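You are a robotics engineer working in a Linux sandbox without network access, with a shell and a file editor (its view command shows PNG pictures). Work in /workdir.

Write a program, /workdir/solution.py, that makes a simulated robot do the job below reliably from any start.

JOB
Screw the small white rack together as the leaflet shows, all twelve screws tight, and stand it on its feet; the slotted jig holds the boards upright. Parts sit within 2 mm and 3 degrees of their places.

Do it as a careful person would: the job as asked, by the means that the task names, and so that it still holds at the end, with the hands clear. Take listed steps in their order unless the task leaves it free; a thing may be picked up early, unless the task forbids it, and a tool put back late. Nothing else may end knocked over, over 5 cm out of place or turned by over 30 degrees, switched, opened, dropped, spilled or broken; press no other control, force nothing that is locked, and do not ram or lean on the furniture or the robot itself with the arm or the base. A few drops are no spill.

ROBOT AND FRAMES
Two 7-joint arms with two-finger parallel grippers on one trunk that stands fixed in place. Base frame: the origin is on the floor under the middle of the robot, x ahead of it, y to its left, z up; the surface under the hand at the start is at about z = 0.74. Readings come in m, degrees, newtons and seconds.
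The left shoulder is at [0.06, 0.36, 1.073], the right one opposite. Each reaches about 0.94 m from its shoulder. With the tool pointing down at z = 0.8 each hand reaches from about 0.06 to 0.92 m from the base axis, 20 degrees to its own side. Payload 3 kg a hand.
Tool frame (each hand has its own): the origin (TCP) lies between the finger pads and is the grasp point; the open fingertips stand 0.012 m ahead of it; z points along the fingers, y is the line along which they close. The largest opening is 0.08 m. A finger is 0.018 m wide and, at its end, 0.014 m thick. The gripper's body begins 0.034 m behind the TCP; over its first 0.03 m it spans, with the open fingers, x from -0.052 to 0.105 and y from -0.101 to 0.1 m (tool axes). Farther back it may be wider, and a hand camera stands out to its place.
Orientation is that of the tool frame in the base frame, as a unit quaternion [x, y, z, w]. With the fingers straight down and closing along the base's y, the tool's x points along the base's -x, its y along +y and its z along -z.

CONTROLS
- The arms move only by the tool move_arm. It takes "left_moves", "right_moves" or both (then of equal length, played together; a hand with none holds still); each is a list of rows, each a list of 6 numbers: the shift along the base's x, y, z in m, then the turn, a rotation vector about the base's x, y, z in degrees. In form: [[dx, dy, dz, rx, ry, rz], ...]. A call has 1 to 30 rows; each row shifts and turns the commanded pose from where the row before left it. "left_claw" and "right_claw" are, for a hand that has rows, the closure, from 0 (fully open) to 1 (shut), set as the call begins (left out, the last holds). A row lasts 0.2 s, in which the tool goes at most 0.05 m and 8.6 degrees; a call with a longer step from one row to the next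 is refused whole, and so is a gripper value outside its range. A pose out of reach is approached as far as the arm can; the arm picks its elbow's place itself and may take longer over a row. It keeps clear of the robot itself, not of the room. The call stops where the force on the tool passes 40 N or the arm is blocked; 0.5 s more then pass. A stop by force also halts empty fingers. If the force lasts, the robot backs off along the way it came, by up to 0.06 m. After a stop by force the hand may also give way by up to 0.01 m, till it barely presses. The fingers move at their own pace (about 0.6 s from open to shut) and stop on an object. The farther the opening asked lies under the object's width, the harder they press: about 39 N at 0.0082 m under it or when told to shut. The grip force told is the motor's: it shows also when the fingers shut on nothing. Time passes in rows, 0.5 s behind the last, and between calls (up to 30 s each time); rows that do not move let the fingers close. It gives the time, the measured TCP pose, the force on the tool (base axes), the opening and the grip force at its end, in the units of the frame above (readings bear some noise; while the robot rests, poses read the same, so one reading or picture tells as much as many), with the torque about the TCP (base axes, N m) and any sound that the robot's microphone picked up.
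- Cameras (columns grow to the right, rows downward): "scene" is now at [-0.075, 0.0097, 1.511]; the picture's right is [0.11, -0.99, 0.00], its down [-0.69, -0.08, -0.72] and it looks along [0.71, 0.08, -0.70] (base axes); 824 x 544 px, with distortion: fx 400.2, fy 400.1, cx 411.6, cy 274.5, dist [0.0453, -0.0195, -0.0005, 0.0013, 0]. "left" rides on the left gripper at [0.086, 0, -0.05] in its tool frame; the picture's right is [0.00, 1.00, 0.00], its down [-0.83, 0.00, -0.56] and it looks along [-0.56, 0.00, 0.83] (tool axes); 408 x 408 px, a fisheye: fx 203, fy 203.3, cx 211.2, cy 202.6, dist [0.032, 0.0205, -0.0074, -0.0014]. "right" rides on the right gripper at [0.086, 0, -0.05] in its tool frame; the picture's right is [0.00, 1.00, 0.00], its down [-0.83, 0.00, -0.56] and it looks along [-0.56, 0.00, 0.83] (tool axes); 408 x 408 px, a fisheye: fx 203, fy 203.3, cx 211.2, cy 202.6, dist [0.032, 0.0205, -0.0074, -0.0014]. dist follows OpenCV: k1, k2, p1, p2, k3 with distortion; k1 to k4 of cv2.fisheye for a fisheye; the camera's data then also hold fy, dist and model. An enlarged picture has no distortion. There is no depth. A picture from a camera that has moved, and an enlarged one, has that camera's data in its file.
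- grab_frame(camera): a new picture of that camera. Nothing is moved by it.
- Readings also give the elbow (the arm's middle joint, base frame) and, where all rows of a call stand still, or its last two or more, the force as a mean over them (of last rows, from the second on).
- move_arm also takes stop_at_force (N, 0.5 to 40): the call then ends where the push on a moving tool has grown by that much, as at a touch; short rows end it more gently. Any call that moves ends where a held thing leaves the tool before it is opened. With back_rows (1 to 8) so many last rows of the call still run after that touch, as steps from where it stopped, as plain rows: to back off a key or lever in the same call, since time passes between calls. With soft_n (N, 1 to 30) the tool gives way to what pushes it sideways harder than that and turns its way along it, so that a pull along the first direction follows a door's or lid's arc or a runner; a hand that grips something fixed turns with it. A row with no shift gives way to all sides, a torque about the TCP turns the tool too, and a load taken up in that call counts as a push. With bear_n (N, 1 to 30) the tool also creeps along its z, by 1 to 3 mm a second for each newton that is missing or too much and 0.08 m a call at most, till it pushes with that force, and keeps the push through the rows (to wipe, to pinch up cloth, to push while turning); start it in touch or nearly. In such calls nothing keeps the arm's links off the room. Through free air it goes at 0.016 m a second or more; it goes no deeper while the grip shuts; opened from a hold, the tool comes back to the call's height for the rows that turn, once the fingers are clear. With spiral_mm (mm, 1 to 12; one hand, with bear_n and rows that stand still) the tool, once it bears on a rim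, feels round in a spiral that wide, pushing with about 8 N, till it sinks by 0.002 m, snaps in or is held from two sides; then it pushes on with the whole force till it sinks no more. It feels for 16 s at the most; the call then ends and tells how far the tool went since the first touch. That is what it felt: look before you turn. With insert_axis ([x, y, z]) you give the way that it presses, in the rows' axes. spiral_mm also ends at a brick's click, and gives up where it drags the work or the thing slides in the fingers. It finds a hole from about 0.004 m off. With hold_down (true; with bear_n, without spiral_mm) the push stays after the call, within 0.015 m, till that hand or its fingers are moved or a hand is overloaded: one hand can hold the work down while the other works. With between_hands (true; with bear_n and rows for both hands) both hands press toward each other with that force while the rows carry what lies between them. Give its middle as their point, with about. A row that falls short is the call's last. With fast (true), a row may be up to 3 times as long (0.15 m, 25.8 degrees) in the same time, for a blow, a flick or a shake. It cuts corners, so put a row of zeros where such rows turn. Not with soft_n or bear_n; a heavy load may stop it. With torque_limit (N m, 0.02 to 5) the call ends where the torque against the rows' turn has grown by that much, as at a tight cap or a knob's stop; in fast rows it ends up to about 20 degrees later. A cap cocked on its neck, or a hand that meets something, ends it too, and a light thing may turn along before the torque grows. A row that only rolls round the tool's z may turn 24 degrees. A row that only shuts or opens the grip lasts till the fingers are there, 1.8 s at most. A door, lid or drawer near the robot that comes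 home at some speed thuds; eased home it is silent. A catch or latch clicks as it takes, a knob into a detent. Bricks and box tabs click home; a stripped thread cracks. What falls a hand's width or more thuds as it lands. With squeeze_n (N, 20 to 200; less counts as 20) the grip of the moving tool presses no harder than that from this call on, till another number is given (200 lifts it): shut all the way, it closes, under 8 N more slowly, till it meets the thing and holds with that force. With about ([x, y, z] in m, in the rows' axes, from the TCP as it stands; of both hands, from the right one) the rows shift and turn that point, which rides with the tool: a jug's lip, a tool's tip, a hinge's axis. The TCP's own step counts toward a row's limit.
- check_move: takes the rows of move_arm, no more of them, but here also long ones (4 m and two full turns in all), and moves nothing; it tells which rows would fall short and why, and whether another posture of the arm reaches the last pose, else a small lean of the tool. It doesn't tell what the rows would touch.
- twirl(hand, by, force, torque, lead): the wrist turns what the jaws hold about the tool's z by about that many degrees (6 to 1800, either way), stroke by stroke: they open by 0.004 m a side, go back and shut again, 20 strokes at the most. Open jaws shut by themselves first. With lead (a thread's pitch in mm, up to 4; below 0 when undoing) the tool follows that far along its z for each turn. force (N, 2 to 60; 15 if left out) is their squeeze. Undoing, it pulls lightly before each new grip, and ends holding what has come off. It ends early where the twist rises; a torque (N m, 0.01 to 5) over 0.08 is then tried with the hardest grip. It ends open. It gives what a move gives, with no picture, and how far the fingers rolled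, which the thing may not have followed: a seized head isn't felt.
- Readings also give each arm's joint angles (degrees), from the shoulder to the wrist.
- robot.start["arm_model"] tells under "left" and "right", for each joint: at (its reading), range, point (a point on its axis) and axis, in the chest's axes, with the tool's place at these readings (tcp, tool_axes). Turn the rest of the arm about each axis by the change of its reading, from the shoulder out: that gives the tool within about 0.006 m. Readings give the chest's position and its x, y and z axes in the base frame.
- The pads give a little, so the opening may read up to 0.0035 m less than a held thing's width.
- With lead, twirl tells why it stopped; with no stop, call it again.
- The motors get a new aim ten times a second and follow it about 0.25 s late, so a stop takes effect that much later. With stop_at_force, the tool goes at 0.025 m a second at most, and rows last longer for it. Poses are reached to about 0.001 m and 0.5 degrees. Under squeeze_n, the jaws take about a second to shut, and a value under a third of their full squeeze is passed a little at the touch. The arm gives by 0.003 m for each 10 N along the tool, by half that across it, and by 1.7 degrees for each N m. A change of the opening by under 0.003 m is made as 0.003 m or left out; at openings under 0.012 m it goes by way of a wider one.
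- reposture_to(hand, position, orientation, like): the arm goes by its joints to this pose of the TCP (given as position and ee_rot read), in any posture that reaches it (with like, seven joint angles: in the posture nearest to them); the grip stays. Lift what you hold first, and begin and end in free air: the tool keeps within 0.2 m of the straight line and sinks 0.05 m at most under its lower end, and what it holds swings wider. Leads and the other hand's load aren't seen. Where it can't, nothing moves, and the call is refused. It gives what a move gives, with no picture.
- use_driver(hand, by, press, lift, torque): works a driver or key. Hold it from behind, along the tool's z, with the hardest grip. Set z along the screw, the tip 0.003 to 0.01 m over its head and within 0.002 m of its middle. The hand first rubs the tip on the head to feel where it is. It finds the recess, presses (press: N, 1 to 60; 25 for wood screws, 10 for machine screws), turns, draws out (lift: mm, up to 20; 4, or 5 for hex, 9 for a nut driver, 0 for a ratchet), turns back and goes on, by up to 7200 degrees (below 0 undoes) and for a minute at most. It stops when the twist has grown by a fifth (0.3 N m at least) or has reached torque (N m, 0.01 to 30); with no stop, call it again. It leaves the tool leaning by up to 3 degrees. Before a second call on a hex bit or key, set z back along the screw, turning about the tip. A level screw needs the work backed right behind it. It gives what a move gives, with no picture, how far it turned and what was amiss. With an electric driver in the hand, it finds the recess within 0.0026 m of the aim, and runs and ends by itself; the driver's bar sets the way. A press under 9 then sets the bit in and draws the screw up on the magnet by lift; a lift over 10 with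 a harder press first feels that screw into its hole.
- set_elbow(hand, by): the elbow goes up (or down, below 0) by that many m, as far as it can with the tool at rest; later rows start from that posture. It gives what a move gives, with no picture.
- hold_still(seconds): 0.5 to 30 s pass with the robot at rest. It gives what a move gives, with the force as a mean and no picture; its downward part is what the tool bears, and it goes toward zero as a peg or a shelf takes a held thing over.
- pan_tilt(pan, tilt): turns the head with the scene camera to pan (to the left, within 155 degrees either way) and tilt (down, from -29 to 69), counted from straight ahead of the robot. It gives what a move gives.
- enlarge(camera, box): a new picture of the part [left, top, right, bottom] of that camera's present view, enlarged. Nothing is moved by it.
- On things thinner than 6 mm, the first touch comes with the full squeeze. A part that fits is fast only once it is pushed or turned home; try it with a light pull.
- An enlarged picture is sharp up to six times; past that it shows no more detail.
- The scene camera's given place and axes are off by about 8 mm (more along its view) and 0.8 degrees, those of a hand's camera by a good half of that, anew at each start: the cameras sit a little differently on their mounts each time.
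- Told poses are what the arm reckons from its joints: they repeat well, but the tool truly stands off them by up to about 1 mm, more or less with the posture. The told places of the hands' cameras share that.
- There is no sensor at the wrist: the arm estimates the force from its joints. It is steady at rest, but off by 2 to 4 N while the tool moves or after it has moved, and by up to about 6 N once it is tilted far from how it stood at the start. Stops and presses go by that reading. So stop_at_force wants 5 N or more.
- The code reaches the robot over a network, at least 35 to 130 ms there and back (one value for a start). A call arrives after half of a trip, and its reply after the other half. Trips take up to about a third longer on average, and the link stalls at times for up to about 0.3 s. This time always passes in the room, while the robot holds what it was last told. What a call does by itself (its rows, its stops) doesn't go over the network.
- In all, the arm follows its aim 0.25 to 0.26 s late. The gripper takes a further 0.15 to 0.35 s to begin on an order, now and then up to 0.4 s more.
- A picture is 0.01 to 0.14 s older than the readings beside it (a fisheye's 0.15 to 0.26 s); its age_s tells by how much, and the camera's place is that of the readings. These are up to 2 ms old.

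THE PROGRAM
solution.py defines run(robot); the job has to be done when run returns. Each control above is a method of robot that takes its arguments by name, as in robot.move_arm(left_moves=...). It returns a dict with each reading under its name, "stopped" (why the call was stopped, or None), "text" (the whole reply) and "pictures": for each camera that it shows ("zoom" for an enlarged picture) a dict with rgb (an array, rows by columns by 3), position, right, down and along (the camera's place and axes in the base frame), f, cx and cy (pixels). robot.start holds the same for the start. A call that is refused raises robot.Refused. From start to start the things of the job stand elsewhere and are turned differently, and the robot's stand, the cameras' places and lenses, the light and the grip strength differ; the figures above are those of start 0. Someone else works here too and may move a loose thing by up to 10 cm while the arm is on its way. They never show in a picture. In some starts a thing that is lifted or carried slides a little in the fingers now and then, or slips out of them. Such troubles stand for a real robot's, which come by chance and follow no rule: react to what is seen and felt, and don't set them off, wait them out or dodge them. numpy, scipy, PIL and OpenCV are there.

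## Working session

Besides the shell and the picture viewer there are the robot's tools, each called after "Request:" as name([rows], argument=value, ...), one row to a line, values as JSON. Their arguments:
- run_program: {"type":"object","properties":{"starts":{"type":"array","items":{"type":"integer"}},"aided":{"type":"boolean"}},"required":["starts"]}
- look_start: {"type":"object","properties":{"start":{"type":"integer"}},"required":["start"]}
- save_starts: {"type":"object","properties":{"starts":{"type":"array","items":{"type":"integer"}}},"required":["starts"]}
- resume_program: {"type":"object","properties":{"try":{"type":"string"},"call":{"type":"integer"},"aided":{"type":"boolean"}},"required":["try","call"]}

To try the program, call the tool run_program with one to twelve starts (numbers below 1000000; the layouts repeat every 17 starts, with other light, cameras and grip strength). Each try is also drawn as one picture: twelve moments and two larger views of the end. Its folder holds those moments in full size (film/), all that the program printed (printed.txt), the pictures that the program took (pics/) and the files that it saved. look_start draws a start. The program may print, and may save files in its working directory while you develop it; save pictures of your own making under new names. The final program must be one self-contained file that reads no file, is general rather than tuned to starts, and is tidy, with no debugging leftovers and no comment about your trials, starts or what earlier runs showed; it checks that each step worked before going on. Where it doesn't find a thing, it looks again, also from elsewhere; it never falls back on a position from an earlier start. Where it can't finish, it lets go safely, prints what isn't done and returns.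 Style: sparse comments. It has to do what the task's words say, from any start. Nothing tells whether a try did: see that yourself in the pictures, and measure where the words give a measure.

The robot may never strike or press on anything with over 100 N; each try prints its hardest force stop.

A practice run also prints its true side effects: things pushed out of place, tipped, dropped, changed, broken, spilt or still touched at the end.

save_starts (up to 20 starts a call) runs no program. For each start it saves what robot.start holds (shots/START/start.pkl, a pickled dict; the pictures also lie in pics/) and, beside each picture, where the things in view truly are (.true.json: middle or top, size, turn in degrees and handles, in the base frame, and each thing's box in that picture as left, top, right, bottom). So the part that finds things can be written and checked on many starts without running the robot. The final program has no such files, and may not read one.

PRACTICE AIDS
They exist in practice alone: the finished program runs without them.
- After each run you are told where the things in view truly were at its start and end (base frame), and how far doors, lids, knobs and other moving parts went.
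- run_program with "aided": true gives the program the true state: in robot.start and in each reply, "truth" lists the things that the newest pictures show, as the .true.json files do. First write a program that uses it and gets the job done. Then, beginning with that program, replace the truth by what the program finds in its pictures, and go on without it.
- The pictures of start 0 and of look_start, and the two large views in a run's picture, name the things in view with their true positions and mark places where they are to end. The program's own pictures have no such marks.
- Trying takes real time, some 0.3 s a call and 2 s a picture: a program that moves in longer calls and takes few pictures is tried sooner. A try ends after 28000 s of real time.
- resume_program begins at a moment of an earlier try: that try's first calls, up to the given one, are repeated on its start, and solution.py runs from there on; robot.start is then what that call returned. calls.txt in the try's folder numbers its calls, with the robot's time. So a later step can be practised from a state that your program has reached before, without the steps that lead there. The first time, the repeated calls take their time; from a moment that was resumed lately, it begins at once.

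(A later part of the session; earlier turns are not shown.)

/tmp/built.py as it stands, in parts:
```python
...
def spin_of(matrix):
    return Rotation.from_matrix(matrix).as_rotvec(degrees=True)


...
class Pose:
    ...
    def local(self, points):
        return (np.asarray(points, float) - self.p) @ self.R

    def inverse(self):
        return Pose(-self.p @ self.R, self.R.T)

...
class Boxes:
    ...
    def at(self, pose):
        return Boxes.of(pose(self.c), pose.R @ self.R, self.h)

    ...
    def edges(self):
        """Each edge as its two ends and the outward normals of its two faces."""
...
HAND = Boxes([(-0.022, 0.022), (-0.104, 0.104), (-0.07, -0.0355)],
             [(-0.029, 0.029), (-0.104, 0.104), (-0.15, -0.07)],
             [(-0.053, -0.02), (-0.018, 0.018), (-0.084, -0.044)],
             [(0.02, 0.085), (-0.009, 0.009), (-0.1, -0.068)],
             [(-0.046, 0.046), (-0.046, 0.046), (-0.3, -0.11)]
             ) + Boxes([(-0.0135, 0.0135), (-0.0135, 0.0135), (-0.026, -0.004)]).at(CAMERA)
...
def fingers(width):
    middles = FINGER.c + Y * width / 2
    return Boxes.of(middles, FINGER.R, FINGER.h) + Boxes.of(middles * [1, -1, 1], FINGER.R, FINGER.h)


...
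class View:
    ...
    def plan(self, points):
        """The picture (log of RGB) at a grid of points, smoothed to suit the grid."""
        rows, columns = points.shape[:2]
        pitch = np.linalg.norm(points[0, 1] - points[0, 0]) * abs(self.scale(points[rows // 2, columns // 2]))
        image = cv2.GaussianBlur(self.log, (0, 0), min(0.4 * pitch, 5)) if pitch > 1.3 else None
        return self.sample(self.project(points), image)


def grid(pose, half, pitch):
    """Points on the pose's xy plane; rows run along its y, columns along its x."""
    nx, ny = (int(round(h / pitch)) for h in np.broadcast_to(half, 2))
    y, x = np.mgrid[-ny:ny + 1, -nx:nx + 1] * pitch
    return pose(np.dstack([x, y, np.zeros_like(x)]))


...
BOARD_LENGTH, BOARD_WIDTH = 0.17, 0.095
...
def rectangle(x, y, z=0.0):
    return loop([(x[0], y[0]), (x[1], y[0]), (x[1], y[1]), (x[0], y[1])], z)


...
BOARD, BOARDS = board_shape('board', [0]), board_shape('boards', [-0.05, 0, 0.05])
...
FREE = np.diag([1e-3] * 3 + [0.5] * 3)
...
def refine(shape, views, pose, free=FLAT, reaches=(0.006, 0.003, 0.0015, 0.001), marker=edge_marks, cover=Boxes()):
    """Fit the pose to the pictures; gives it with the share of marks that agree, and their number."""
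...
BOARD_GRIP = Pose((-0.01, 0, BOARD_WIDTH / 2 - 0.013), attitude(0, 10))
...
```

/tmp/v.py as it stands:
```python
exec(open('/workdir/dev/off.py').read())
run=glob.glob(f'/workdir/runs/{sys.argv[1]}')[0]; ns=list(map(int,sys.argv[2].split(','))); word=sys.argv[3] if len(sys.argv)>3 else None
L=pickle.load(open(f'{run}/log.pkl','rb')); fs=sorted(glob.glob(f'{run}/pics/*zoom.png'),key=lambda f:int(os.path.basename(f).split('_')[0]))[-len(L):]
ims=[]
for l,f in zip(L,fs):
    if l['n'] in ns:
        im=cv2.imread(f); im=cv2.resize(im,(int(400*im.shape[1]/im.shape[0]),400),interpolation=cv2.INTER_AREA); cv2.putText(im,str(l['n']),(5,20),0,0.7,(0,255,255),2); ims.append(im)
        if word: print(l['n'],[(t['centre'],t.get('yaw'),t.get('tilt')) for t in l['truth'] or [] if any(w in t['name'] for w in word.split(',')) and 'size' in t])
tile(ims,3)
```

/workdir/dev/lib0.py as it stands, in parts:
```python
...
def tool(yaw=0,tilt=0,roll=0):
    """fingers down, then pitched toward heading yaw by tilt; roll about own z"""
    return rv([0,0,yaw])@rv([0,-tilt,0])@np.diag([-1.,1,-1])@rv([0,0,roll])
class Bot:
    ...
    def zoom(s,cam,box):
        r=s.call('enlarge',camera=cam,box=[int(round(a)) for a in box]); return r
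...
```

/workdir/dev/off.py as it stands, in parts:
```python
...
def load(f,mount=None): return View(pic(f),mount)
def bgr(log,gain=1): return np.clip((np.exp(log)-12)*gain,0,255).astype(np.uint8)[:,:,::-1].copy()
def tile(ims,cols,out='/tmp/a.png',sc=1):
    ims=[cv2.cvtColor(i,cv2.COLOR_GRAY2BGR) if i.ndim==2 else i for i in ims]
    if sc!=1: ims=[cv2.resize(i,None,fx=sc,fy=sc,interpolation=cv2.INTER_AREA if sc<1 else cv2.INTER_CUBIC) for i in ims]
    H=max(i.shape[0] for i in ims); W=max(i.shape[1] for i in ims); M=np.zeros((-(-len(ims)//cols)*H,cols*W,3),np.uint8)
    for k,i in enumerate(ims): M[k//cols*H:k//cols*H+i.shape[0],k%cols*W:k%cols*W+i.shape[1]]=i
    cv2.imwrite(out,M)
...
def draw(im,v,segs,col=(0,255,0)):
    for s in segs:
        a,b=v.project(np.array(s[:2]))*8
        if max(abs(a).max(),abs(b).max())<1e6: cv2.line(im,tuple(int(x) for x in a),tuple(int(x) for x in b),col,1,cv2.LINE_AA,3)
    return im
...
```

View /tmp/a.png

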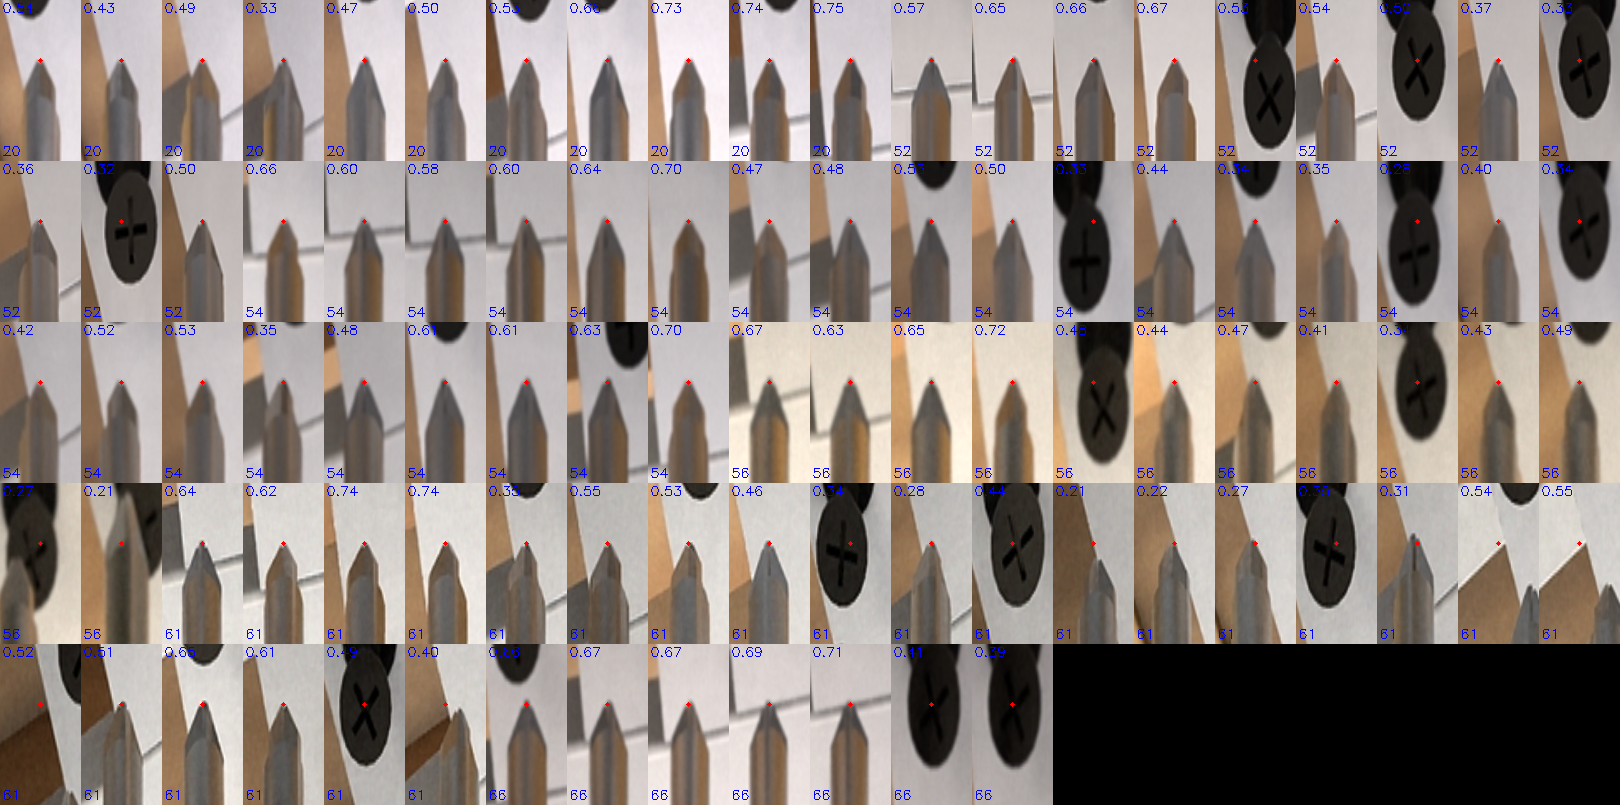

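```bash
cd /workdir; head -3 runs/049_start51/calls.txt | cut -c1-200; grep -h "holes at" runs/049_start*/notes.txt | cut -c1-130 | head -24; grep -c "" runs/049_start51/calls.txt; grep -h "trying again" runs/049_start*/notes.txt | cut -d' ' -f3- | sed 's/^[#0-9. ]*//' | cut -c1-110 | sort | uniq -c | sort -rn
```

```text
1 1.2 s pan_tilt
2 1.3 s grab_frame
3 4.5 s move_arm
 547.8 #389 holes at [ 0.0354 -0.0002 -0.0289 -0.1826  0.2331  0.476   0.1464  0.2248 -0.7106  0.2774 -0.0233 -0.0559]
 599.6 #428 holes at [-0.1572 -0.0446 -0.1255  0.004  -0.0146 -0.0575  0.0015 -0.0071  0.0551 -0.0386  0.1164 -0.0412]
1024.0 #728 holes at [ 0.1805  0.2709 -0.2842 -0.1765  0.2021 -0.0168  0.1242 -0.1408 -0.1985  0.026  -0.1598 -0.1503]
1047.8 #761 holes at [ 0.0238  0.2705 -0.5049 -0.1247  0.0794  0.0032  0.0801 -0.1302 -0.0108  0.0709  0.0614 -0.2523]
1072.4 #793 holes at [-0.2249  0.4849 -0.8261  0.0103  0.1073 -0.0016  0.0514 -0.1112  0.0319  0.1133  0.2031 -0.1746]
1095.5 #825 holes at [ 0.0355  0.3542 -0.4366  0.0016  0.1263 -0.006   0.0651 -0.1704 -0.132   0.0732 -0.1371 -0.1963]
 733.8 #509 holes at [ 0.3007  0.119   0.0038 -0.0858  0.3938  0.8075  0.0666  0.5242 -0.1695  0.1566 -0.3375 -0.1484]
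 783.0 #548 holes at [-0.0279 -0.0666 -0.0013  0.0165  0.0375 -0.034   0.0912  0.022  -0.0906  0.0615 -0.0285  0.0079]
1331.1 #976 holes at [ 0.3558  0.0981  0.4577 -0.2369  0.2336 -0.2754 -0.0999 -0.4417 -0.4308  0.1351 -0.7897  0.0431]
1371.7 #1011 holes at [ 0.1422 -0.0224  0.2014 -0.1192 -0.1612 -0.0162 -0.145  -0.0613  0.0122  0.029   0.0349  0.0563]
 718.8 #506 holes at [ 0.1992  0.1839  0.2967 -0.1618  0.0886  0.6022  0.0036  0.1594 -0.4014  0.4277 -0.62   -0.032 ]
 768.0 #545 holes at [ 0.0616  0.1277  0.1086 -0.0048  0.0583  0.0363  0.06   -0.0689 -0.1963  0.2    -0.1735  0.0407]
1250.4 #904 holes at [ 0.745  -0.0691  0.1461 -0.3596  0.7004  0.1637  0.0039 -0.3127 -0.2815  0.0233 -0.4214 -0.3275]
1290.8 #939 holes at [ 0.0352 -0.0134  0.0476 -0.0416  0.0749  0.0468  0.0564 -0.0543 -0.142   0.0302 -0.1444 -0.1458]
1314.2 #962 holes at [ 0.2457 -0.0608  0.2757 -0.2498 -0.0245  0.0981 -0.0456 -0.0226 -0.1437 -0.0376 -0.1589 -0.1892]
1336.5 #984 holes at [ 0.3191 -0.0347  0.3405 -0.2928  0.0381  0.0309  0.0132 -0.1237 -0.2801  0.0253 -0.2819 -0.184 ]
 543.4 #375 holes at [ 0.0297 -0.0641 -0.0176 -0.039   0.1772  0.4598  0.2264  0.2676 -0.3863  0.2016 -0.027  -0.0852]
 590.4 #410 holes at [-0.1607 -0.0672 -0.0885  0.0502  0.1077 -0.0797  0.1326 -0.0658  0.0017  0.0816  0.0564 -0.0263]
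1021.2 #723 holes at [ 0.3535  0.1477 -0.0526 -0.2156  0.157  -0.0317 -0.0909 -0.158  -0.0111  0.0089 -0.1782 -0.2139]
1047.2 #753 holes at [-0.0169  0.0076  0.0533 -0.1497 -0.2122  0.1111 -0.1262  0.103   0.0752 -0.0528  0.2207  0.0262]
1064.8 #778 holes at [-0.0112  0.0402  0.0055 -0.1202 -0.1496  0.0525 -0.1147  0.0265  0.0889  0.0074  0.1888 -0.0085]
 638.4 #468 holes at [ 0.3078  0.0589  0.0596 -0.1658  0.1713  0.7388  0.1022  0.3566 -0.2324  0.206  -0.1576 -0.2378]
 686.2 #502 holes at [ 0.237   0.0751  0.2305 -0.0409  0.034   0.1598  0.034  -0.0082 -0.3488  0.2547 -0.2714  0.0226]
 709.2 #523 holes at [ 0.1675  0.1255  0.1405  0.0533  0.1102  0.0526  0.099  -0.0837 -0.3601  0.3154 -0.3004  0.0653]
357
     46 the fingers missed the driver (opening 5.9 mm); trying again
     14 the screw has rolled; trying again
     12 no clear way for the right hand; trying again
      8 the fingers missed the screw; trying again
      5 the views of the frame disagree; trying again
      5 the screw does not go home; trying again
      3 the screw is not where it was; trying again
      3 the jig is not where it was; trying again
      3 the jig does not slide; trying again
      3 the bit does not find the recess; trying again
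      3 no clear way for the left hand; trying again
      3 cannot find the second frame again; trying again
      2 the screw is not in the fingers; trying again
      2 cannot find the board again; trying again
      1 there is no room for the screw on the holder; trying again
      1 the hole is not where it was; trying again
      1 the fingers missed the driver (opening 48.7 mm); trying again
      1 the driver does not go into its stand; trying again
      1 the board slipped from the left hand; trying again
      1 stopped in row 5 (left hand): the force on the tool passed its limit at 64 N (the readings are from after the 
      1 stopped in row 3 (left hand): the force on the tool passed its limit at 224 N (the readings are from after the
      1 stopped in row 2 (left hand): the force on the tool passed its limit at 50 N (the readings are from after the 
      1 stopped in row 10 (right hand): the held thing left the tool; the commanded pose is now the measured one; tryi
```

```bash
cd /workdir; awk '/STEP 4/,0' runs/049_start51/notes.txt | head -14 | cut -c1-170; grep -i -E "stop|force" runs/049_start51/calls.txt | grep -v stop_at_force | head -5 | cut -c1-250; grep -h -E "^ *[0-9.]+ #[0-9]+ holes (first|second)" runs/049_start5[46]/notes.txt runs/049_start61/notes.txt| awk '{printf "%s ", $6}'
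```

```text
 234.6 #177 STEP 4 fetch the jig cpu 32 wall 23:48:37
 235.7 #178 elbow [  6.4 -29.9 -28.6 146.8 -15.8  60.6 -11.1] [ -2.2 -28.  -20.6 147.  -10.9  59.6 -15.1] [-24.056  -26.3099   0.0886 147.1209   0.0457  59.189  -24.    ]
 239.5 #180 edges jig 284 0.63 [0.808  0.1026 0.7802] [0.   0.   5.13]
 252.8 #186 elbow [ 58.8  35.1 -32.2 130.4  -9.4  -6.   45.2] [ 51.4  33.5 -30.7 125.6 -52.   -3.   81.4] [ 35.8731  30.7305 -15.6469 121.8964 -74.6408   4.1921  98.    ]
 254.6 #188 edges jig 36 0.08 [0.6193 0.0986 0.7802] [ 0.    0.   -0.77]
 256.4 #190 edges jig 128 0.29 [0.6471 0.1005 0.7802] [ 0.    0.   12.95]
 256.4 #190 edges jig 66 0.14 [0.669  0.0054 0.7802] [ 0.    0.   12.95]
 256.4 #190 edges jig 82 0.2 [0.6245 0.1987 0.7802] [ 0.    0.   12.59]
 258.6 #192 edges jig 46 0.1 [0.619  0.0996 0.7802] [ 0.   0.  -0.8]
 261.6 #195 edges jig 655 0.76 [0.6508 0.1018 0.7802] [ 0.   0.  12.9]
 261.6 #195 edges jig 449 0.53 [0.6733 0.0039 0.7802] [ 0.    0.   12.88]
 261.6 #195 edges jig 373 0.54 [0.6286 0.1987 0.7802] [ 0.    0.   12.91]
 263.7 #196 elbow [ -1.2 -28.  -21.4 146.6 -11.   60.3 -14.6] [-19.7 -26.   -3.9 146.8  -2.   59.4 -21.9] [-24.056  -26.3099   0.0886 147.1209   0.0457  59.189  -24.    ]
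 266.9 #198 edges jig 236 0.53 [0.6484 0.1008 0.7802] [ 0.    0.   12.66]
0 12 8 8 14 12 12 14 12 12 12 12 14 12 16 14 12 0 7 4 7 0 12 8 2 16 12 12 16 12 10 14 12 16 12 10 14 12 10 14 12 10 14 16 12 12 16 12 12 14 14 16 12 12 14 12 12 14 12 
```

```bash
cd /workdir; python /tmp/v.py 049_start51 180,188,198,206,214,222 jig; awk '/STEP 4/,0' runs/049_start51/notes.txt | grep -E "edges jig|again" | awk '$6>0.4' | cut -c1-100 | head -24; sed -n 181,187p runs/049_start51/calls.txt; for s in 52 54 56 57 61 62 64 66; do awk '/STEP 4/,/STEP 5/' runs/049_start$s/notes.txt | grep -E "edges jig" | awk '$6>0.35' | cut -c14-100 | tr '\n' '|' | sed 's/edges jig//g; s/0.780.\]//g; s/\[ *-*0\. *-*0\. */[/g' | cut -c1-260; echo; done
```

```text
180 [([0.81, 0.103, 0.76], -85.0, 0)]
188 [([0.651, 0.102, 0.76], -77.0, 0)]
198 [([0.651, 0.102, 0.76], -77.0, 0)]
206 [([0.639, 0.099, 0.76], -80.0, 0)]
222 [([0.632, 0.098, 0.76], -82.0, 0)]
 239.5 #180 edges jig 284 0.63 [0.808  0.1026 0.7802] [0.   0.   5.13]
 261.6 #195 edges jig 655 0.76 [0.6508 0.1018 0.7802] [ 0.   0.  12.9]
 261.6 #195 edges jig 449 0.53 [0.6733 0.0039 0.7802] [ 0.    0.   12.88]
 261.6 #195 edges jig 373 0.54 [0.6286 0.1987 0.7802] [ 0.    0.   12.91]
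 266.9 #198 edges jig 236 0.53 [0.6484 0.1008 0.7802] [ 0.    0.   12.66]
 284.5 #213 edges jig 646 0.75 [0.6394 0.0994 0.7802] [0.  0.  9.9]
 284.5 #213 edges jig 404 0.48 [0.6566 0.0004 0.7802] [0.   0.   9.88]
 284.5 #213 edges jig 379 0.55 [0.6221 0.1983 0.7802] [0.   0.   9.91]
 288.6 #215 edges jig 209 0.47 [0.6369 0.098  0.7802] [0.   0.   9.58]
 305.2 #229 edges jig 669 0.78 [0.6321 0.0983 0.7802] [0.   0.   7.85]
 305.2 #229 edges jig 400 0.48 [ 0.6458 -0.001   0.7802] [0.   0.   7.83]
 305.2 #229 edges jig 368 0.53 [0.6184 0.1974 0.7802] [0.   0.   7.85]
 309.4 #231 edges jig 231 0.51 [0.6294 0.0976 0.7802] [0.   0.   7.66]
 316.1 #236 the jig does not slide; trying again
 324.8 #245 edges jig 669 0.78 [0.6283 0.0982 0.7802] [0.   0.   6.94]
 324.8 #245 edges jig 420 0.5 [ 0.6404 -0.0015  0.7802] [0.   0.   6.86]
 324.8 #245 edges jig 386 0.56 [0.6161 0.1976 0.7802] [0.   0.   7.01]
 329.1 #247 edges jig 200 0.45 [0.6259 0.0969 0.7802] [0.   0.   6.74]
 344.3 #261 edges jig 658 0.77 [0.628  0.0982 0.7802] [0.   0.   6.88]
 344.3 #261 edges jig 407 0.49 [ 0.64   -0.0015  0.7802] [0.   0.   6.81]
 344.3 #261 edges jig 387 0.56 [0.616  0.1976 0.7802] [0.   0.   6.94]
 348.6 #263 edges jig 196 0.44 [0.6256 0.0971 0.7802] [0.   0.   6.64]
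 364.5 #277 edges jig 675 0.79 [0.6271 0.0983 0.7802] [0.   0.   6.64]
 364.5 #277 edges jig 399 0.48 [ 0.6387 -0.0014  0.7802] [0.   0.   6.63]
181 241.9 s move_arm
182 243.5 s move_arm
183 244.8 s move_arm
184 250.4 s move_arm
185 251.2 s move_arm
186 252.8 s set_elbow
187 254.6 s move_arm
dges jig 183 0.41 [0.7876 0.013   [-1.2]|dges jig 180 0.4 [0.6217 0.0002  [3.16]|

dges jig 265 0.59 [ 0.7958 -0.0373   [-0.44]|dges jig 278 0.62 [ 0.6183 -0.0533   [0.93]|

dges jig 278 0.62 [0.8536 0.0431  [4.68]|dges jig 215 0.48 [0.6722 0.0482  [1.78]|

dges jig 188 0.42 [0.8508 0.0523  [4.42]|dges jig 694 0.77 [0.6756 0.0544  [5.35]|dges jig 389 0.51 [ 0.6849 -0.0456   [5.29]|dges jig 404 0.56 [0.6662 0.1544  [5.35]|dges jig 190 0.42 [0.6744 0.0545  [4.97]|

dges jig 210 0.47 [ 0.8038 -0.0256   [-4.84]|dges jig 210 0.47 [0.6177 0.0068  [0.87]|

dges jig 231 0.51 [ 0.8548 -0.0006   [-3.81]|dges jig 230 0.51 [ 0.6701 -0.0016   [0.55]|

dges jig 316 0.7 [0.8471 0.0224  [1.51]|dges jig 238 0.53 [0.6863 0.0066  [6.6]|dges jig 289 0.64 [0.6871 0.0067  [6.59]|dges jig 232 0.52 [0.675  0.0029  [3.39]|dges jig 270 0.6 [0.6755 0.0034  [3.37]|

dges jig 230 0.51 [ 0.7983 -0.029    [1.92]|dges jig 191 0.43 [ 0.6199 -0.0011   [2.22]|
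```

View /tmp/a.png

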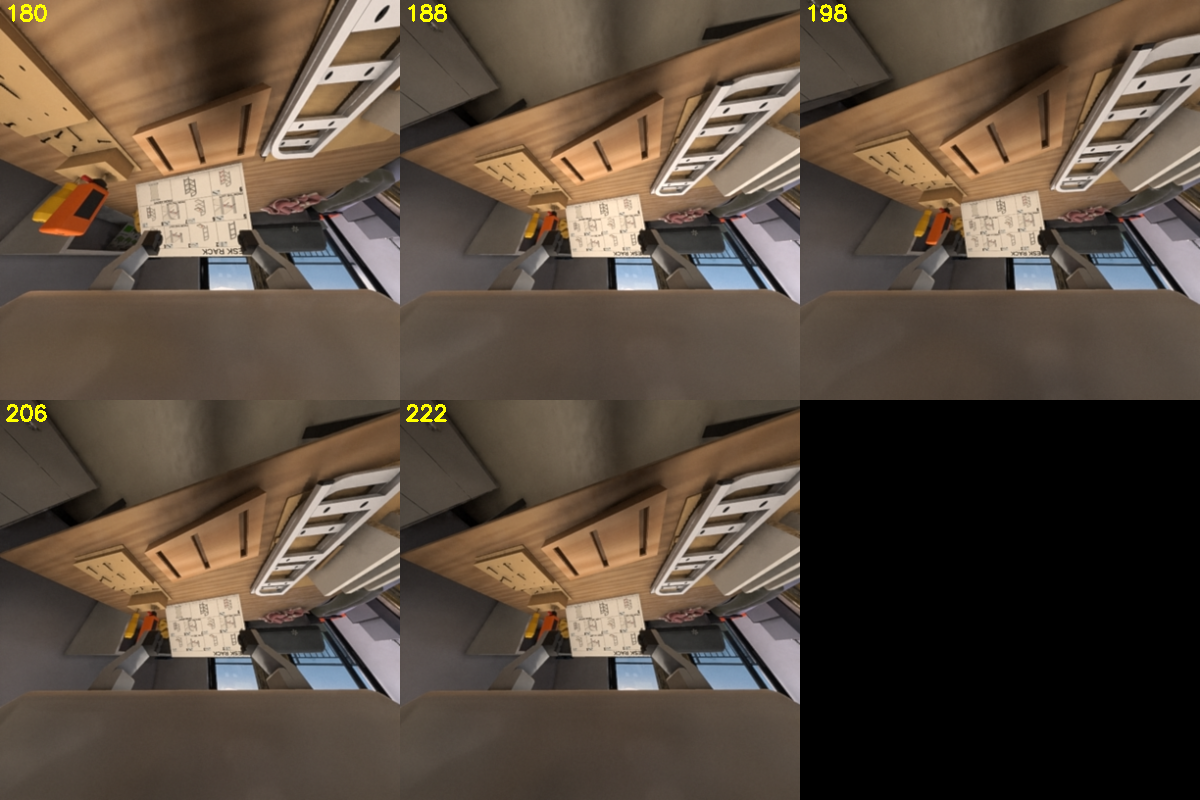

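```bash
cd /workdir; cat > /tmp/mv.py <<'EOF'
import pickle,glob,sys,numpy as np
for run in sorted(glob.glob(f'/workdir/runs/{sys.argv[1]}_*')):
    L=pickle.load(open(f'{run}/log.pkl','rb')); last={}; out=[]
    for l in L:
        for t in l['truth'] or []:
            if 'size' not in t or not any(w in t['name'] for w in sys.argv[2].split(',')): continue
            c=np.array(t['centre']); k=t['name']
            if k in last and (np.linalg.norm(c-last[k][0])>0.004 or abs((t['yaw']-last[k][1]+90)%180-90)>2) and c[2]<0.79 and last[k][0][2]<0.79:
                out.append(f"{k[:14]} #{last[k][2]}-{l['n']} {l['tag']} d{((c-last[k][0])*1e3).round().astype(int).tolist()} y{t['yaw']-last[k][1]:.0f}")
            last[k]=(c,t['yaw'],l['n'])
    print(run[-2:],' | '.join(out[:7]))
print({t['name'] for l in L for t in l['truth'] or []})
EOF
python /tmp/mv.py 049 "side,holder,block"; grep -n -B3 -A2 -E "slipped|held thing left" runs/049_start*/notes.txt | cut -c1-170
```

```text
51 
52 screw holder #198-209 s3 d[-3, -10, 0] y2
53 
54 
56 screw holder #175-186 s3 d[-5, 1, 0] y1
57 screw holder #189-199 s3 d[2, -5, 0] y1
58 
61 side slat #181-924 s11 d[0, -50, 0] y0 | side slat #924-924 s11 d[0, 50, 0] y0 | side slat #924-924 s11 d[0, -100, 0] y0 | side slat #924-963 s11 d[0, 100, 0] y0 | side slat #963-963 s11 d[0, -50, 0] y0
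62 
64 
66 
67 
{'black screw', 'electric cross screwdriver shaft', 'rubber foot', 'screw holder', 'electric cross screwdriver', 'way bar (green end pushed in: it drives in; red: o', 'small ladder frame', 'small shelf board', 'shelf board insert', 'rack leaflet', 'slotted jig', 'cross screwdriver'}
runs/049_start53/notes.txt-197-1053.9 #608 the fingers missed the screw; trying again
runs/049_start53/notes.txt-198-1062.0 #624 edges holder 1714 0.62 [ 0.7804 -0.2002  0.7386] [ 0.    0.   -0.13]
runs/049_start53/notes.txt-199-1062.0 #624 holes holder 150 1.0 [ 0.7807 -0.2001  0.7388] [ 0.    0.   -0.09]
runs/049_start53/notes.txt:200:1076.0 #625 stopped in row 10 (right hand): the held thing left the tool; the commanded pose is now the measured one; trying again
runs/049_start53/notes.txt-201-1082.5 #640 edges holder 1876 0.64 [ 0.7804 -0.2001  0.7384] [ 0.    0.   -0.05]
runs/049_start53/notes.txt-202-1082.5 #640 holes holder 148 1.0 [ 0.7808 -0.1999  0.7385] [ 0.    0.   -0.08]
--
runs/049_start64/notes.txt-95- 376.3 #270 STEP 6 stand the boards in the jig cpu 85 wall 23:53:26
runs/049_start64/notes.txt-96- 379.1 #272 edges board 126 0.93 [0.7905 0.3627 0.7956] [ 0.   0.  -1.5]
runs/049_start64/notes.txt-97- 380.8 #274 edges board 132 0.97 [0.7908 0.3619 0.7956] [ 0.    0.   -1.61]
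runs/049_start64/notes.txt:98: 385.4 #278 the board slipped from the left hand; trying again
runs/049_start64/notes.txt-99- 387.4 #280 edges board 47 0.34 [0.7927 0.3593 0.8393] [ 0.   -0.11 -2.93]
runs/049_start64/notes.txt-100- 389.1 #282 edges board 52 0.25 [0.7795 0.4467 0.8393] [ 0.    0.   -2.57]
```

```bash
cd /workdir; cat > /tmp/mv2.py <<'EOF'
import pickle,glob,sys,numpy as np
for run in sorted(glob.glob(f'/workdir/runs/{sys.argv[1]}_*')):
    L=pickle.load(open(f'{run}/log.pkl','rb')); seen=[]; out=[]
    for l in L:
        for t in l['truth'] or []:
            if 'size' not in t or sys.argv[2] not in t['name']: continue
            c=np.array(t['centre'])
            if c[2]<0.8 and not any(np.linalg.norm(c-s)<0.003 for s in seen):
                seen.append(c); out.append(f"#{l['n']}{l['tag']} {(c*1e3).round().astype(int).tolist()} {t['yaw']:.0f}")
    print(run[-2:],' | '.join(out[:8]).replace(', ',','))
EOF
python /tmp/mv2.py 049 ladder
```

```text
51 #5s0 [645,100,747] -90 | #5s0 [725,346,765] 174 | #101s3 [724,346,779] -6
52 #5s0 [645,0,747] -90 | #5s0 [735,258,765] -4 | #111s3 [734,258,779] -4 | #411s7 [738,283,761] -7
53 #5s0 [695,100,747] -90 | #5s0 [782,358,765] -6 | #103s3 [783,358,779] -6
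54 #5s0 [645,-50,747] -90 | #5s0 [716,196,765] 0 | #105s3 [718,195,779] 0 | #974s10 [614,-54,747] -90
56 #5s0 [695,50,747] -90 | #5s0 [774,307,765] -2 | #112s3 [776,305,779] -2 | #902s10 [665,46,747] -90
57 #5s0 [672,48,747] -90 | #5s0 [781,313,765] 4 | #112s3 [781,312,779] 4
58 #5s0 [722,14,747] 79 | #5s0 [876,261,765] -177 | #108s3 [876,261,779] 3
61 #5s0 [645,0,747] -90 | #5s0 [713,263,765] 0 | #102s3 [712,263,779] 1 | #721s10 [610,5,747] -90 | #1051s11 [607,6,747] -92
62 #5s0 [695,0,747] -90 | #5s0 [752,241,764] 10 | #98s3 [752,240,778] 10
64 #5s0 [695,0,747] -90 | #5s0 [788,256,765] -1 | #104s3 [788,256,779] -2
66 #5s0 [645,0,747] -90 | #5s0 [727,247,765] 2 | #264s3 [729,247,779] 2
67 #5s0 [597,-78,747] -92 | #5s0 [750,189,765] 171 | #108s3 [749,190,779] -9
```

```bash
cd /workdir; awk '/STEP 7/,/STEP 8/' runs/049_start52/notes.txt | cut -c1-130; python /tmp/v.py 049_start52 398,402,410,411 ladder
```

```text
 541.7 #383 STEP 7 lay the first frame on them cpu 91 wall 23:56:14
 547.8 #389 edges boards 216 0.81 [0.6243 0.0013 0.9181] [ 0.    0.   94.31]
 547.8 #389 holes boards 14 1.0 [0.6242 0.0015 0.9181] [ 0.    0.   94.35]
 547.8 #389 holes at [ 0.0354 -0.0002 -0.0289 -0.1826  0.2331  0.476   0.1464  0.2248 -0.7106  0.2774 -0.0233 -0.0559]
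 553.7 #393 aim (np.float64(1.0), 10) [-0.5292  0.0427  0.    ] 0.20236822934742804
 555.1 #394 elbow [   8.2   36.1   28.6   89.3  -11.1   67.  -137.3] [  17.5   33.8   16.8   89.3   -3.5   66.3 -141.7] [  29.5212
 560.8 #398 holes first frame 16 1.0 [0.7148 0.2579 0.7868] [-0.09  0.02 -4.3 ]
 565.8 #403 holes first frame 12 1.0 [0.7142 0.2587 0.7864] [-0.03 -0.04 -4.28]
 572.8 #408 elbow [ 36.6  44.2 -29.   99.8  14.6  42.6  89.3] [ 14.2  39.7  -4.4  99.7 -10.3  42.2 104.2] [ 12.3639  39.8337  -2.0
 582.4 #413 holes first frame 6 1.0 [0.6243 0.0004 0.9498] [ 0.34  0.56 94.81]
 594.2 #424 elbow [  -2.9   39.5   43.5   88.4  -20.3   70.3 -132. ] [  12.1   33.5   23.3   88.9   -6.5   68.1 -139.9] [  29.4585
 599.6 #428 holes first frame 12 1.0 [0.6245 0.0014 0.9321] [ 0.    0.   94.53]
 599.6 #428 holes at [-0.1572 -0.0446 -0.1255  0.004  -0.0146 -0.0575  0.0015 -0.0071  0.0551 -0.0386  0.1164 -0.0412]
 599.6 #428 misses [-0.644   0.1709 -0.4204  0.2761 -0.8082  0.2142 -0.5138  0.318  -0.187  -0.7543  0.0812  0.0782]
 599.6 #428 CK 8
 599.6 #428 STEP 8 screw it down cpu 93 wall 23:57:25
398 [([0.734, 0.258, 0.779], -4.0, 0), ([0.735, 0.258, 0.765], -4.0, 0)]
402 [([0.734, 0.258, 0.779], -4.0, 0), ([0.735, 0.258, 0.765], -4.0, 0)]
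411 [([0.622, 0.022, 0.942], 95.0, 1), ([0.738, 0.283, 0.761], -7.0, 5)]
```

View /tmp/a.png

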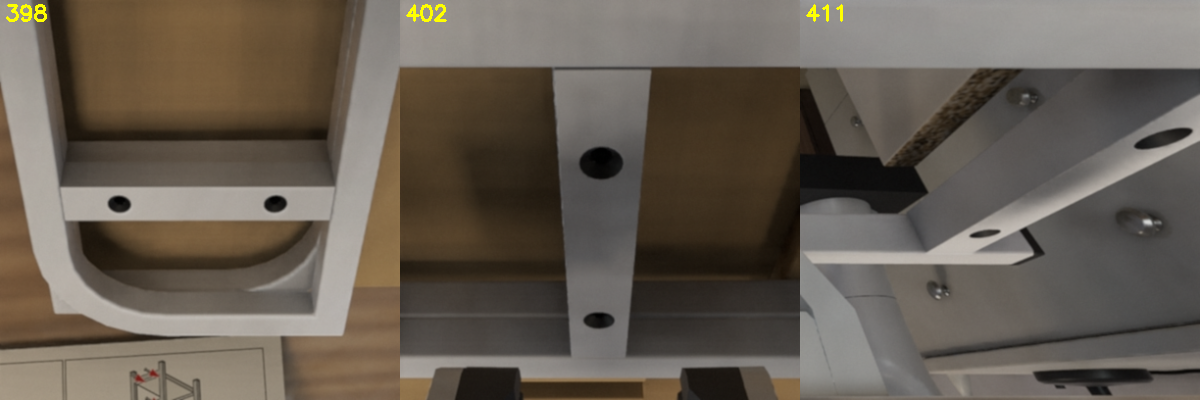

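```bash
cd /workdir; grep -h " width " runs/049_start*/notes.txt | awk '{printf "%.1f\n",$4*1000}' | sort -n | uniq -c | awk '{printf "%s×%s ",$2,$1}'; echo; grep -B5 "fingers missed the screw" runs/049_start*/notes.txt | grep -E "pinch|down|cost|spot" | cut -c10-140; sed -n 190,204p runs/049_start53/notes.txt | cut -c1-160
```

```text
0.0×7 0.7×1 2.4×1 2.7×7 2.8×6 2.9×2 3.0×1 3.1×1 5.6×1 5.9×5 6.0×1 6.1×4 6.2×18 6.3×11 6.4×3 6.5×29 6.6×15 6.7×3 6.8×17 7.0×1 10.1×1 29.1×1 29.3×1 
start52/notes.txt- 288.2 #209 cost False 7.3 [0.005 0.013 0.012]
start52/notes.txt- 288.2 #209 pinch [[18.0, -8.0, 6.0], [-8.0, 5.0, 15.0]] 15
start52/notes.txt- 293.2 #211 spot 0.58 [0. 0. 0.] 0
start52/notes.txt- 297.1 #215 down [-0.8867 -0.695   5.3726]
start53/notes.txt-1029.9 #600 cost False 7.0 [0.014 0.031 0.012]
start53/notes.txt-1029.9 #600 pinch [[0.0, -14.0, 10.0], [-4.0, 16.0, 10.0]] 0
start53/notes.txt-1045.2 #602 spot 0.7 [ 1.5491 -0.1427  0.    ] 5
start53/notes.txt-1049.9 #606 down [ 1.3041 -0.1955  1.2851]
start54/notes.txt- 206.8 #165 cost False 4.7 [0.094 0.122 0.005]
start54/notes.txt- 206.8 #165 pinch [[7.0, -1.0, 9.0], [32.0, 15.0, 14.0]] 127
start54/notes.txt- 216.5 #167 spot 0.91 [-0.3831  0.4163  0.    ] 4
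start54/notes.txt- 220.7 #171 down [-0.232   0.4772  1.3195]
start56/notes.txt- 327.9 #242 pinch [[-5.0, -10.0, 9.0], [-14.0, 18.0, 12.0]] 1
start56/notes.txt- 333.3 #245 spot 0.82 [1.8699 0.4418 0.    ] 3
start56/notes.txt- 337.8 #249 down [ 0.5585 -0.0895  0.3338]
start56/notes.txt- 577.1 #393 pinch [[5.0, 7.0, 9.0], [18.0, -20.0, 8.0]] 9
start56/notes.txt- 580.8 #396 spot 0.91 [1.9544 1.3303 0.    ] -4
start56/notes.txt- 585.3 #400 down [0.9845 0.4155 0.7852]
start62/notes.txt- 238.8 #172 cost False 5.3 [0.001 0.109 0.005]
start62/notes.txt- 238.8 #172 pinch [[-5.0, 10.0, 8.0], [-14.0, -18.0, 11.0]] -97
start62/notes.txt- 252.5 #176 spot 0.99 [-1.4091 -0.2309  0.    ] 0
start62/notes.txt- 255.8 #179 down [-0.1564  0.3344  1.1869]
start62/notes.txt- 421.1 #279 pinch [[-7.0, 10.0, 8.0], [-14.0, -20.0, 11.0]] -90
start62/notes.txt- 430.8 #282 spot 0.94 [-1.9568 -0.3901  0.    ] -1
start62/notes.txt- 434.1 #285 down [0.7859 0.9704 1.6324]
start64/notes.txt- 201.7 #162 pinch [[3.0, 5.0, 9.0], [21.0, -18.0, 8.0]] 8
start64/notes.txt- 205.2 #165 spot 0.74 [2.4231 0.5781 0.    ] 0
start64/notes.txt- 209.5 #169 down [ 0.2373 -0.0887  0.9075]
1029.9 #600 holes holder 150 0.99 [ 0.7806 -0.2008  0.7385] [ 0.    0.   -0.03]
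1029.9 #600 screws 12 [(np.float64(-0.115), np.float64(-0.022), np.float64(0.038), -180), (np.float64(-0.077), np.float64(-0.049), np.float64(0.032), -8), (np.f
1029.9 #600 cost False 7.0 [0.014 0.031 0.012]
1029.9 #600 pinch [[0.0, -14.0, 10.0], [-4.0, 16.0, 10.0]] 0
1045.2 #602 spot 0.7 [ 1.5491 -0.1427  0.    ] 5
1049.9 #606 down [ 1.3041 -0.1955  1.2851]
1053.9 #608 width 0.0007
1053.9 #608 the fingers missed the screw; trying again
1062.0 #624 edges holder 1714 0.62 [ 0.7804 -0.2002  0.7386] [ 0.    0.   -0.13]
1062.0 #624 holes holder 150 1.0 [ 0.7807 -0.2001  0.7388] [ 0.    0.   -0.09]
1076.0 #625 stopped in row 10 (right hand): the held thing left the tool; the commanded pose is now the measured one; trying again
1082.5 #640 edges holder 1876 0.64 [ 0.7804 -0.2001  0.7384] [ 0.    0.   -0.05]
1082.5 #640 holes holder 148 1.0 [ 0.7808 -0.1999  0.7385] [ 0.    0.   -0.08]
1102.9 #656 screws 12 [(np.float64(-0.115), np.float64(-0.022), np.float64(0.038), -180), (np.float64(-0.078), np.float64(-0.049), np.float64(0.032), -9), (np.f
1102.9 #656 stroke 42 12 [0.121 0.161 0.005]
```

```bash
cd /workdir; cat > /tmp/bg.py <<'EOF'
exec(open('/workdir/dev/off.py').read())
ims=[]
for s in (52,54,56,57,61,62,66):
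    run=f'/workdir/runs/049_start{s}'
    L=pickle.load(open(f'{run}/log.pkl','rb')); fs=sorted(glob.glob(f'{run}/pics/*zoom.png'),key=lambda f:int(os.path.basename(f).split('_')[0]))[-len(L):]
    ns=[int(l.split()[1][1:]) for l in open(f'{run}/notes.txt') if ' edges board ' in l and float(l.split('[')[1].split(']')[0].split()[2])>0.85]
    D={l['n']:(l,f) for l,f in zip(L,fs)}
    for n in ns[:4]:
        if n-1 not in D: continue
        vs=[load(D[k][1],Pose(**D[k][0]['mount'])) for k in (n-1,n)]; l=D[n][0]
        P=min([Pose(p,R) for name,p,R in l['things'] if name=='board'],key=lambda P:np.linalg.norm(P.p-vs[0].tool.p))
        P=vs[0].tool@BOARD_GRIP.inverse()
        cover=(HAND+fingers(0.014)).at(vs[0].tool); out=[]
        for free in (FREE[[0,2,4]],FREE[[0,1,2,4,5]]):
            Q,share,count=refine(BOARD,vs,P,free,(0.006,0.003,0.0015,0.001),cover=cover)
            c=[BOARD_LENGTH/2,0,BOARD_WIDTH/2]
            out.append(f'{count} {share:.2f} corner {((Q(c)-P(c))*1e3).round(1)} rot {spin_of(Q.R@P.R.T).round(1)}')
        print(s,n,*out)
        if s==54 and len(ims)<4: ims+=[draw(v.rgb[:,:,::-1].copy(),v,Q(BOARD.edges[:,:2].reshape(-1,3)).reshape(-1,2,3)[[3,5,7,1,11,9]]) for v in vs]
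tile(ims,4)
EOF
python /tmp/bg.py
```

```text
52 330 180 0.89 corner [ 0.5  0.  -0. ] rot [-0.   0.3  0. ] 180 0.89 corner [ 0.4  0.1 -0.2] rot [0.1 0.4 0. ]
52 353 170 0.84 corner [-0.  -0.  -0.4] rot [-0.   0.1  0. ] 173 0.86 corner [-0.  -0.  -0.4] rot [0.  0.1 0. ]
52 376 152 0.85 corner [0.7 0.  5.5] rot [-0.   0.1  0. ] 159 0.88 corner [0.6 0.1 4.9] rot [ 0.   0.2 -0. ]
54 452 66 0.41 corner [ 0.2  0.  -3. ] rot [-0.   1.1 -0. ] 136 0.91 corner [ 0.7 -0.8 -0.7] rot [-0.1  0.1 -0. ]
54 475 65 0.40 corner [-0.9 -0.  -3.2] rot [-0.   1.2  0. ] 135 0.91 corner [-0.5 -0.8 -1.1] rot [-0.   0.3 -0. ]
54 497 79 0.48 corner [ 0.  -0.  -2.5] rot [-0.   1.1 -0. ] 144 0.95 corner [-0.2 -0.9 -0.1] rot [-0.1  0.3 -0. ]
56 448 152 0.75 corner [ 0.8  0.  -1.3] rot [-0.   0.3  0. ] 146 0.72 corner [ 0.8  0.1 -1.4] rot [0.1 0.3 0. ]
56 471 149 0.73 corner [ 1.2  0.  -0.5] rot [ 0.  -0.1  0. ] 149 0.73 corner [ 1.2 -0.1 -1.4] rot [-0.1 -0.   0. ]
56 493 178 0.88 corner [1.4 0.1 0.4] rot [-0.   0.4 -0. ] 168 0.83 corner [ 1.  -0.2 -0.9] rot [-0.1  0.6 -0. ]
57 391 148 0.73 corner [-0.2 -0.  -4.7] rot [ 0.  -0.2  0. ] 155 0.77 corner [-0.1  0.1 -5. ] rot [-0.1 -0.1  0. ]
57 414 130 0.65 corner [ 0.1  0.  -1.5] rot [-0.   0.2 -0. ] 135 0.68 corner [-2.  -1.4 -1.3] rot [-0.9  1.3 -0. ]
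57 424 126 0.62 corner [9.4 0.9 1.2] rot [ 0.5 -5.5 -0.2] 165 0.80 corner [9.7 0.3 1.7] rot [ 0.3 -5.8 -0.3]
61 316 96 0.54 corner [1.3 0.  0.4] rot [-0.   0.7 -0. ] 155 0.93 corner [-0.2 -0.7 -1. ] rot [ 0.1  0.5 -0. ]
61 338 118 0.63 corner [ 1.   0.  -1.9] rot [-0.   0.3 -0. ] 148 0.88 corner [-0.4 -0.6 -0.8] rot [ 0.1  0.2 -0. ]
61 362 91 0.51 corner [ 0.9 -0.   3.7] rot [-0.   0.6  0. ] 134 0.82 corner [-0.5 -0.7  3.4] rot [0.1 0.5 0. ]
62 337 73 0.54 corner [0.7 0.  4.4] rot [ 0. -0.  0.] 121 0.92 corner [ 2.9 -0.6  2.6] rot [-0.  -0.5  0. ]
62 360 84 0.53 corner [-0.4 -0.  -0.1] rot [ 0.  -0.2 -0. ] 132 0.88 corner [ 0.2 -0.6 -1.1] rot [ 0.   0.2 -0. ]
66 400 66 0.50 corner [-0.1 -0.   3.2] rot [ 0.  -0.4 -0. ] 115 0.96 corner [ 1.2 -0.9  0.6] rot [-0.1  0.3  0. ]
66 423 67 0.55 corner [-3.5 -0.1  1.4] rot [-0.   0.4  0. ] 115 0.97 corner [-0.3 -1.  -1.1] rot [-0.1  0.2  0. ]
66 432 53 0.40 corner [1.5 0.1 0.5] rot [ 0.  -0.3  0. ] 127 0.95 corner [ 6.4 -0.5 -0.2] rot [ 0.2 -3.5  0. ]
66 455 68 0.51 corner [-2.1 -0.1  2.9] rot [ 0.  -0.2 -0. ] 120 0.98 corner [-0.  -0.9  0.3] rot [-0.   0.1  0. ]
```

View /tmp/a.png

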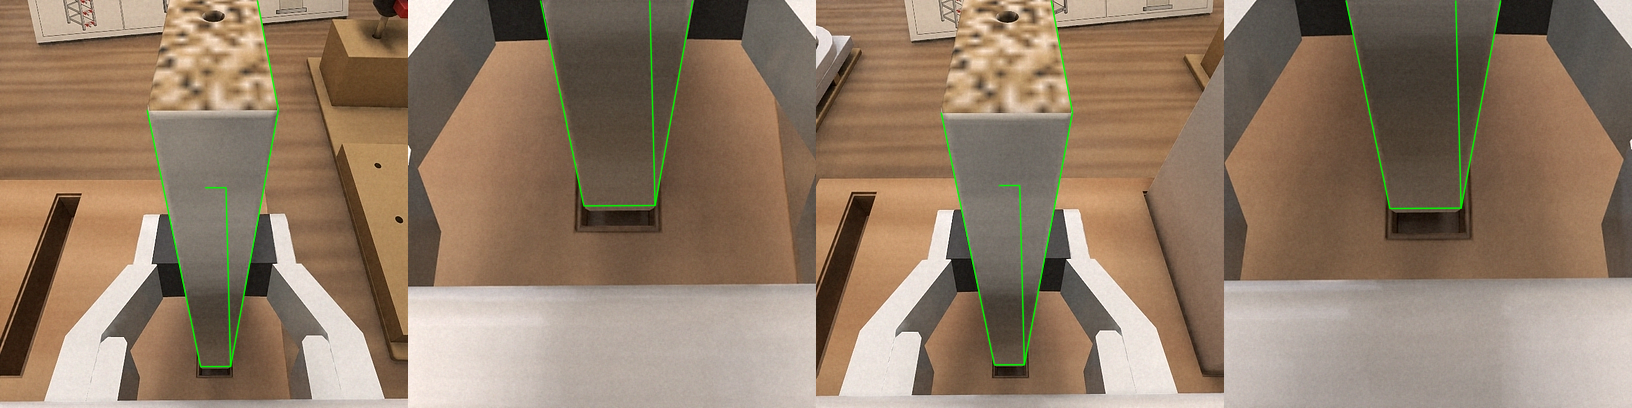

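```bash
cd /workdir; for s in 52 54 56 57 61 62 66; do awk '/STEP 6/,/STEP 7/' runs/049_start$s/notes.txt | grep -E " left \[| spiral " | awk -v s=$s '{sub(/^ *[0-9.]+ /,""); printf "%s | ", $0} END{print s}' | cut -c1-260; done; awk '/STEP 6/,/STEP 7/' runs/049_start52/notes.txt | grep -E "edges board" | cut -c1-100; python - <<'EOF'
import pickle
L=pickle.load(open('/workdir/runs/049_start52/log.pkl','rb'))
for l in L:
    if l['n'] in (322,345,368,366,330,353,376): print(l['n'],[t['centre'] for t in l['truth'] if 'shelf board' in t['name'] and 'insert' not in t['name']])
EOF
```

```text
#334 left [ 0.0001 -0.0005  0.0268] | #335 spiral [ 0.0029 -0.0015 -0.0011] | #358 left [ 0.0005 -0.0011 -0.001 ] | #381 left [ 0.0007 -0.0002 -0.0007] | 52
#457 left [ 0.0005  0.0003 -0.0013] | #479 left [ 0.0002 -0.0007 -0.0016] | #501 left [ 0.0013 -0.0007 -0.0015] | 54
#453 left [ 0.0013  0.0005 -0.0022] | #476 left [ 0.0002 -0.0001 -0.0023] | #498 left [ 0.0012 -0.0006 -0.001 ] | 56
#396 left [-0.0002  0.0001 -0.004 ] | #419 left [ 0.001  -0.001   0.0269] | #420 spiral [-0.0122 -0.0057  0.0046] | #428 left [0.0005 0.0002 0.0228] | #429 spiral [-0.0132 -0.0016 -0.0104] | 57
#320 left [-0.0002 -0.0005  0.0027] | #343 left [-0.     -0.0009  0.0255] | #344 spiral [-0.0025 -0.0028 -0.0007] | #367 left [ 0.0013 -0.0015  0.002 ] | 61
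#342 left [ 0.0007 -0.0001 -0.0011] | #365 left [ 0.0005 -0.0005  0.0282] | #366 spiral [-0.0168 -0.002  -0.0049] | 62
#404 left [0.0007 0.0003 0.027 ] | #405 spiral [-0.0003 -0.0001 -0.0019] | #427 left [ 0.0001 -0.0005  0.0255] | #428 spiral [-0.0162 -0.0007  0.0067] | #437 left [ 0.001  -0.      0.0271] | #438 spiral [-0.0018 -0.0014 -0.0016] | #460 left [ 0.0009 -0.0007 -0
 448.9 #318 edges board 111 0.82 [0.7439 0.3634 0.7956] [ 0.    0.   -3.96]
 451.1 #320 edges board 132 0.97 [0.7436 0.3633 0.7956] [ 0.    0.   -4.06]
 462.4 #330 edges board 182 0.9 [ 0.6278 -0.0998  0.8721] [ 125.68    3.57 -125.94]
 493.5 #341 edges board 57 0.42 [0.7451 0.4121 0.7956] [ 0.    0.   -3.47]
 495.2 #343 edges board 133 0.98 [0.7475 0.4128 0.7956] [ 0.    0.   -3.99]
 506.6 #353 edges board 169 0.84 [0.6239 0.0031 0.8717] [ 125.46    4.36 -125.49]
 520.3 #364 edges board 117 0.86 [0.7511 0.4629 0.7956] [ 0.    0.   -4.06]
 522.0 #366 edges board 136 1.0 [0.7509 0.4631 0.7956] [ 0.  0. -4.]
 533.3 #376 edges board 183 0.91 [0.6173 0.1025 0.8721] [ 125.03    4.69 -125.49]
330 [[0.75, 0.464, 0.795], [0.746, 0.415, 0.795], [0.626, -0.098, 0.873]]
353 [[0.75, 0.464, 0.795], [0.623, 0.004, 0.873], [0.631, -0.097, 0.833]]
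366 [[0.75, 0.464, 0.795], [0.623, 0.003, 0.833], [0.631, -0.097, 0.833]]
376 [[0.616, 0.104, 0.873], [0.623, 0.003, 0.833], [0.631, -0.097, 0.833]]
```

```bash
cd /workdir; cat > /tmp/bg2.py <<'EOF'
exec(open('/workdir/dev/off.py').read())
ims=[]; D0=[]
for s in (52,54,56,57,61,62,66):
    run=f'/workdir/runs/049_start{s}'
    L=pickle.load(open(f'{run}/log.pkl','rb')); fs=sorted(glob.glob(f'{run}/pics/*zoom.png'),key=lambda f:int(os.path.basename(f).split('_')[0]))[-len(L):]
    ns=[int(l.split()[1][1:]) for l in open(f'{run}/notes.txt') if ' edges board ' in l and float(l.split('[')[1].split(']')[0].split()[2])>0.85]
    D={l['n']:(l,f) for l,f in zip(L,fs)}
    for n in ns[:3]:
        l=D[n][0]; v=load(D[n][1],Pose(**l['mount']))
        J=[Pose(p,R) for name,p,R in l['things'] if name=='jig'][0]
        k=round(J.local(v.tool.p)[1]/0.1)
        G=J@Pose((-0.049,k*0.1,0))
        im=bgr(v.plan(grid(G,(0.012,0.016),0.0001)),1.3); draw2=cv2.rectangle(im,(120,75),(300,245),(0,255,0),1); ims.append(im)
tile(ims,7)
EOF
python /tmp/bg2.py
```

```text
(no output)
```

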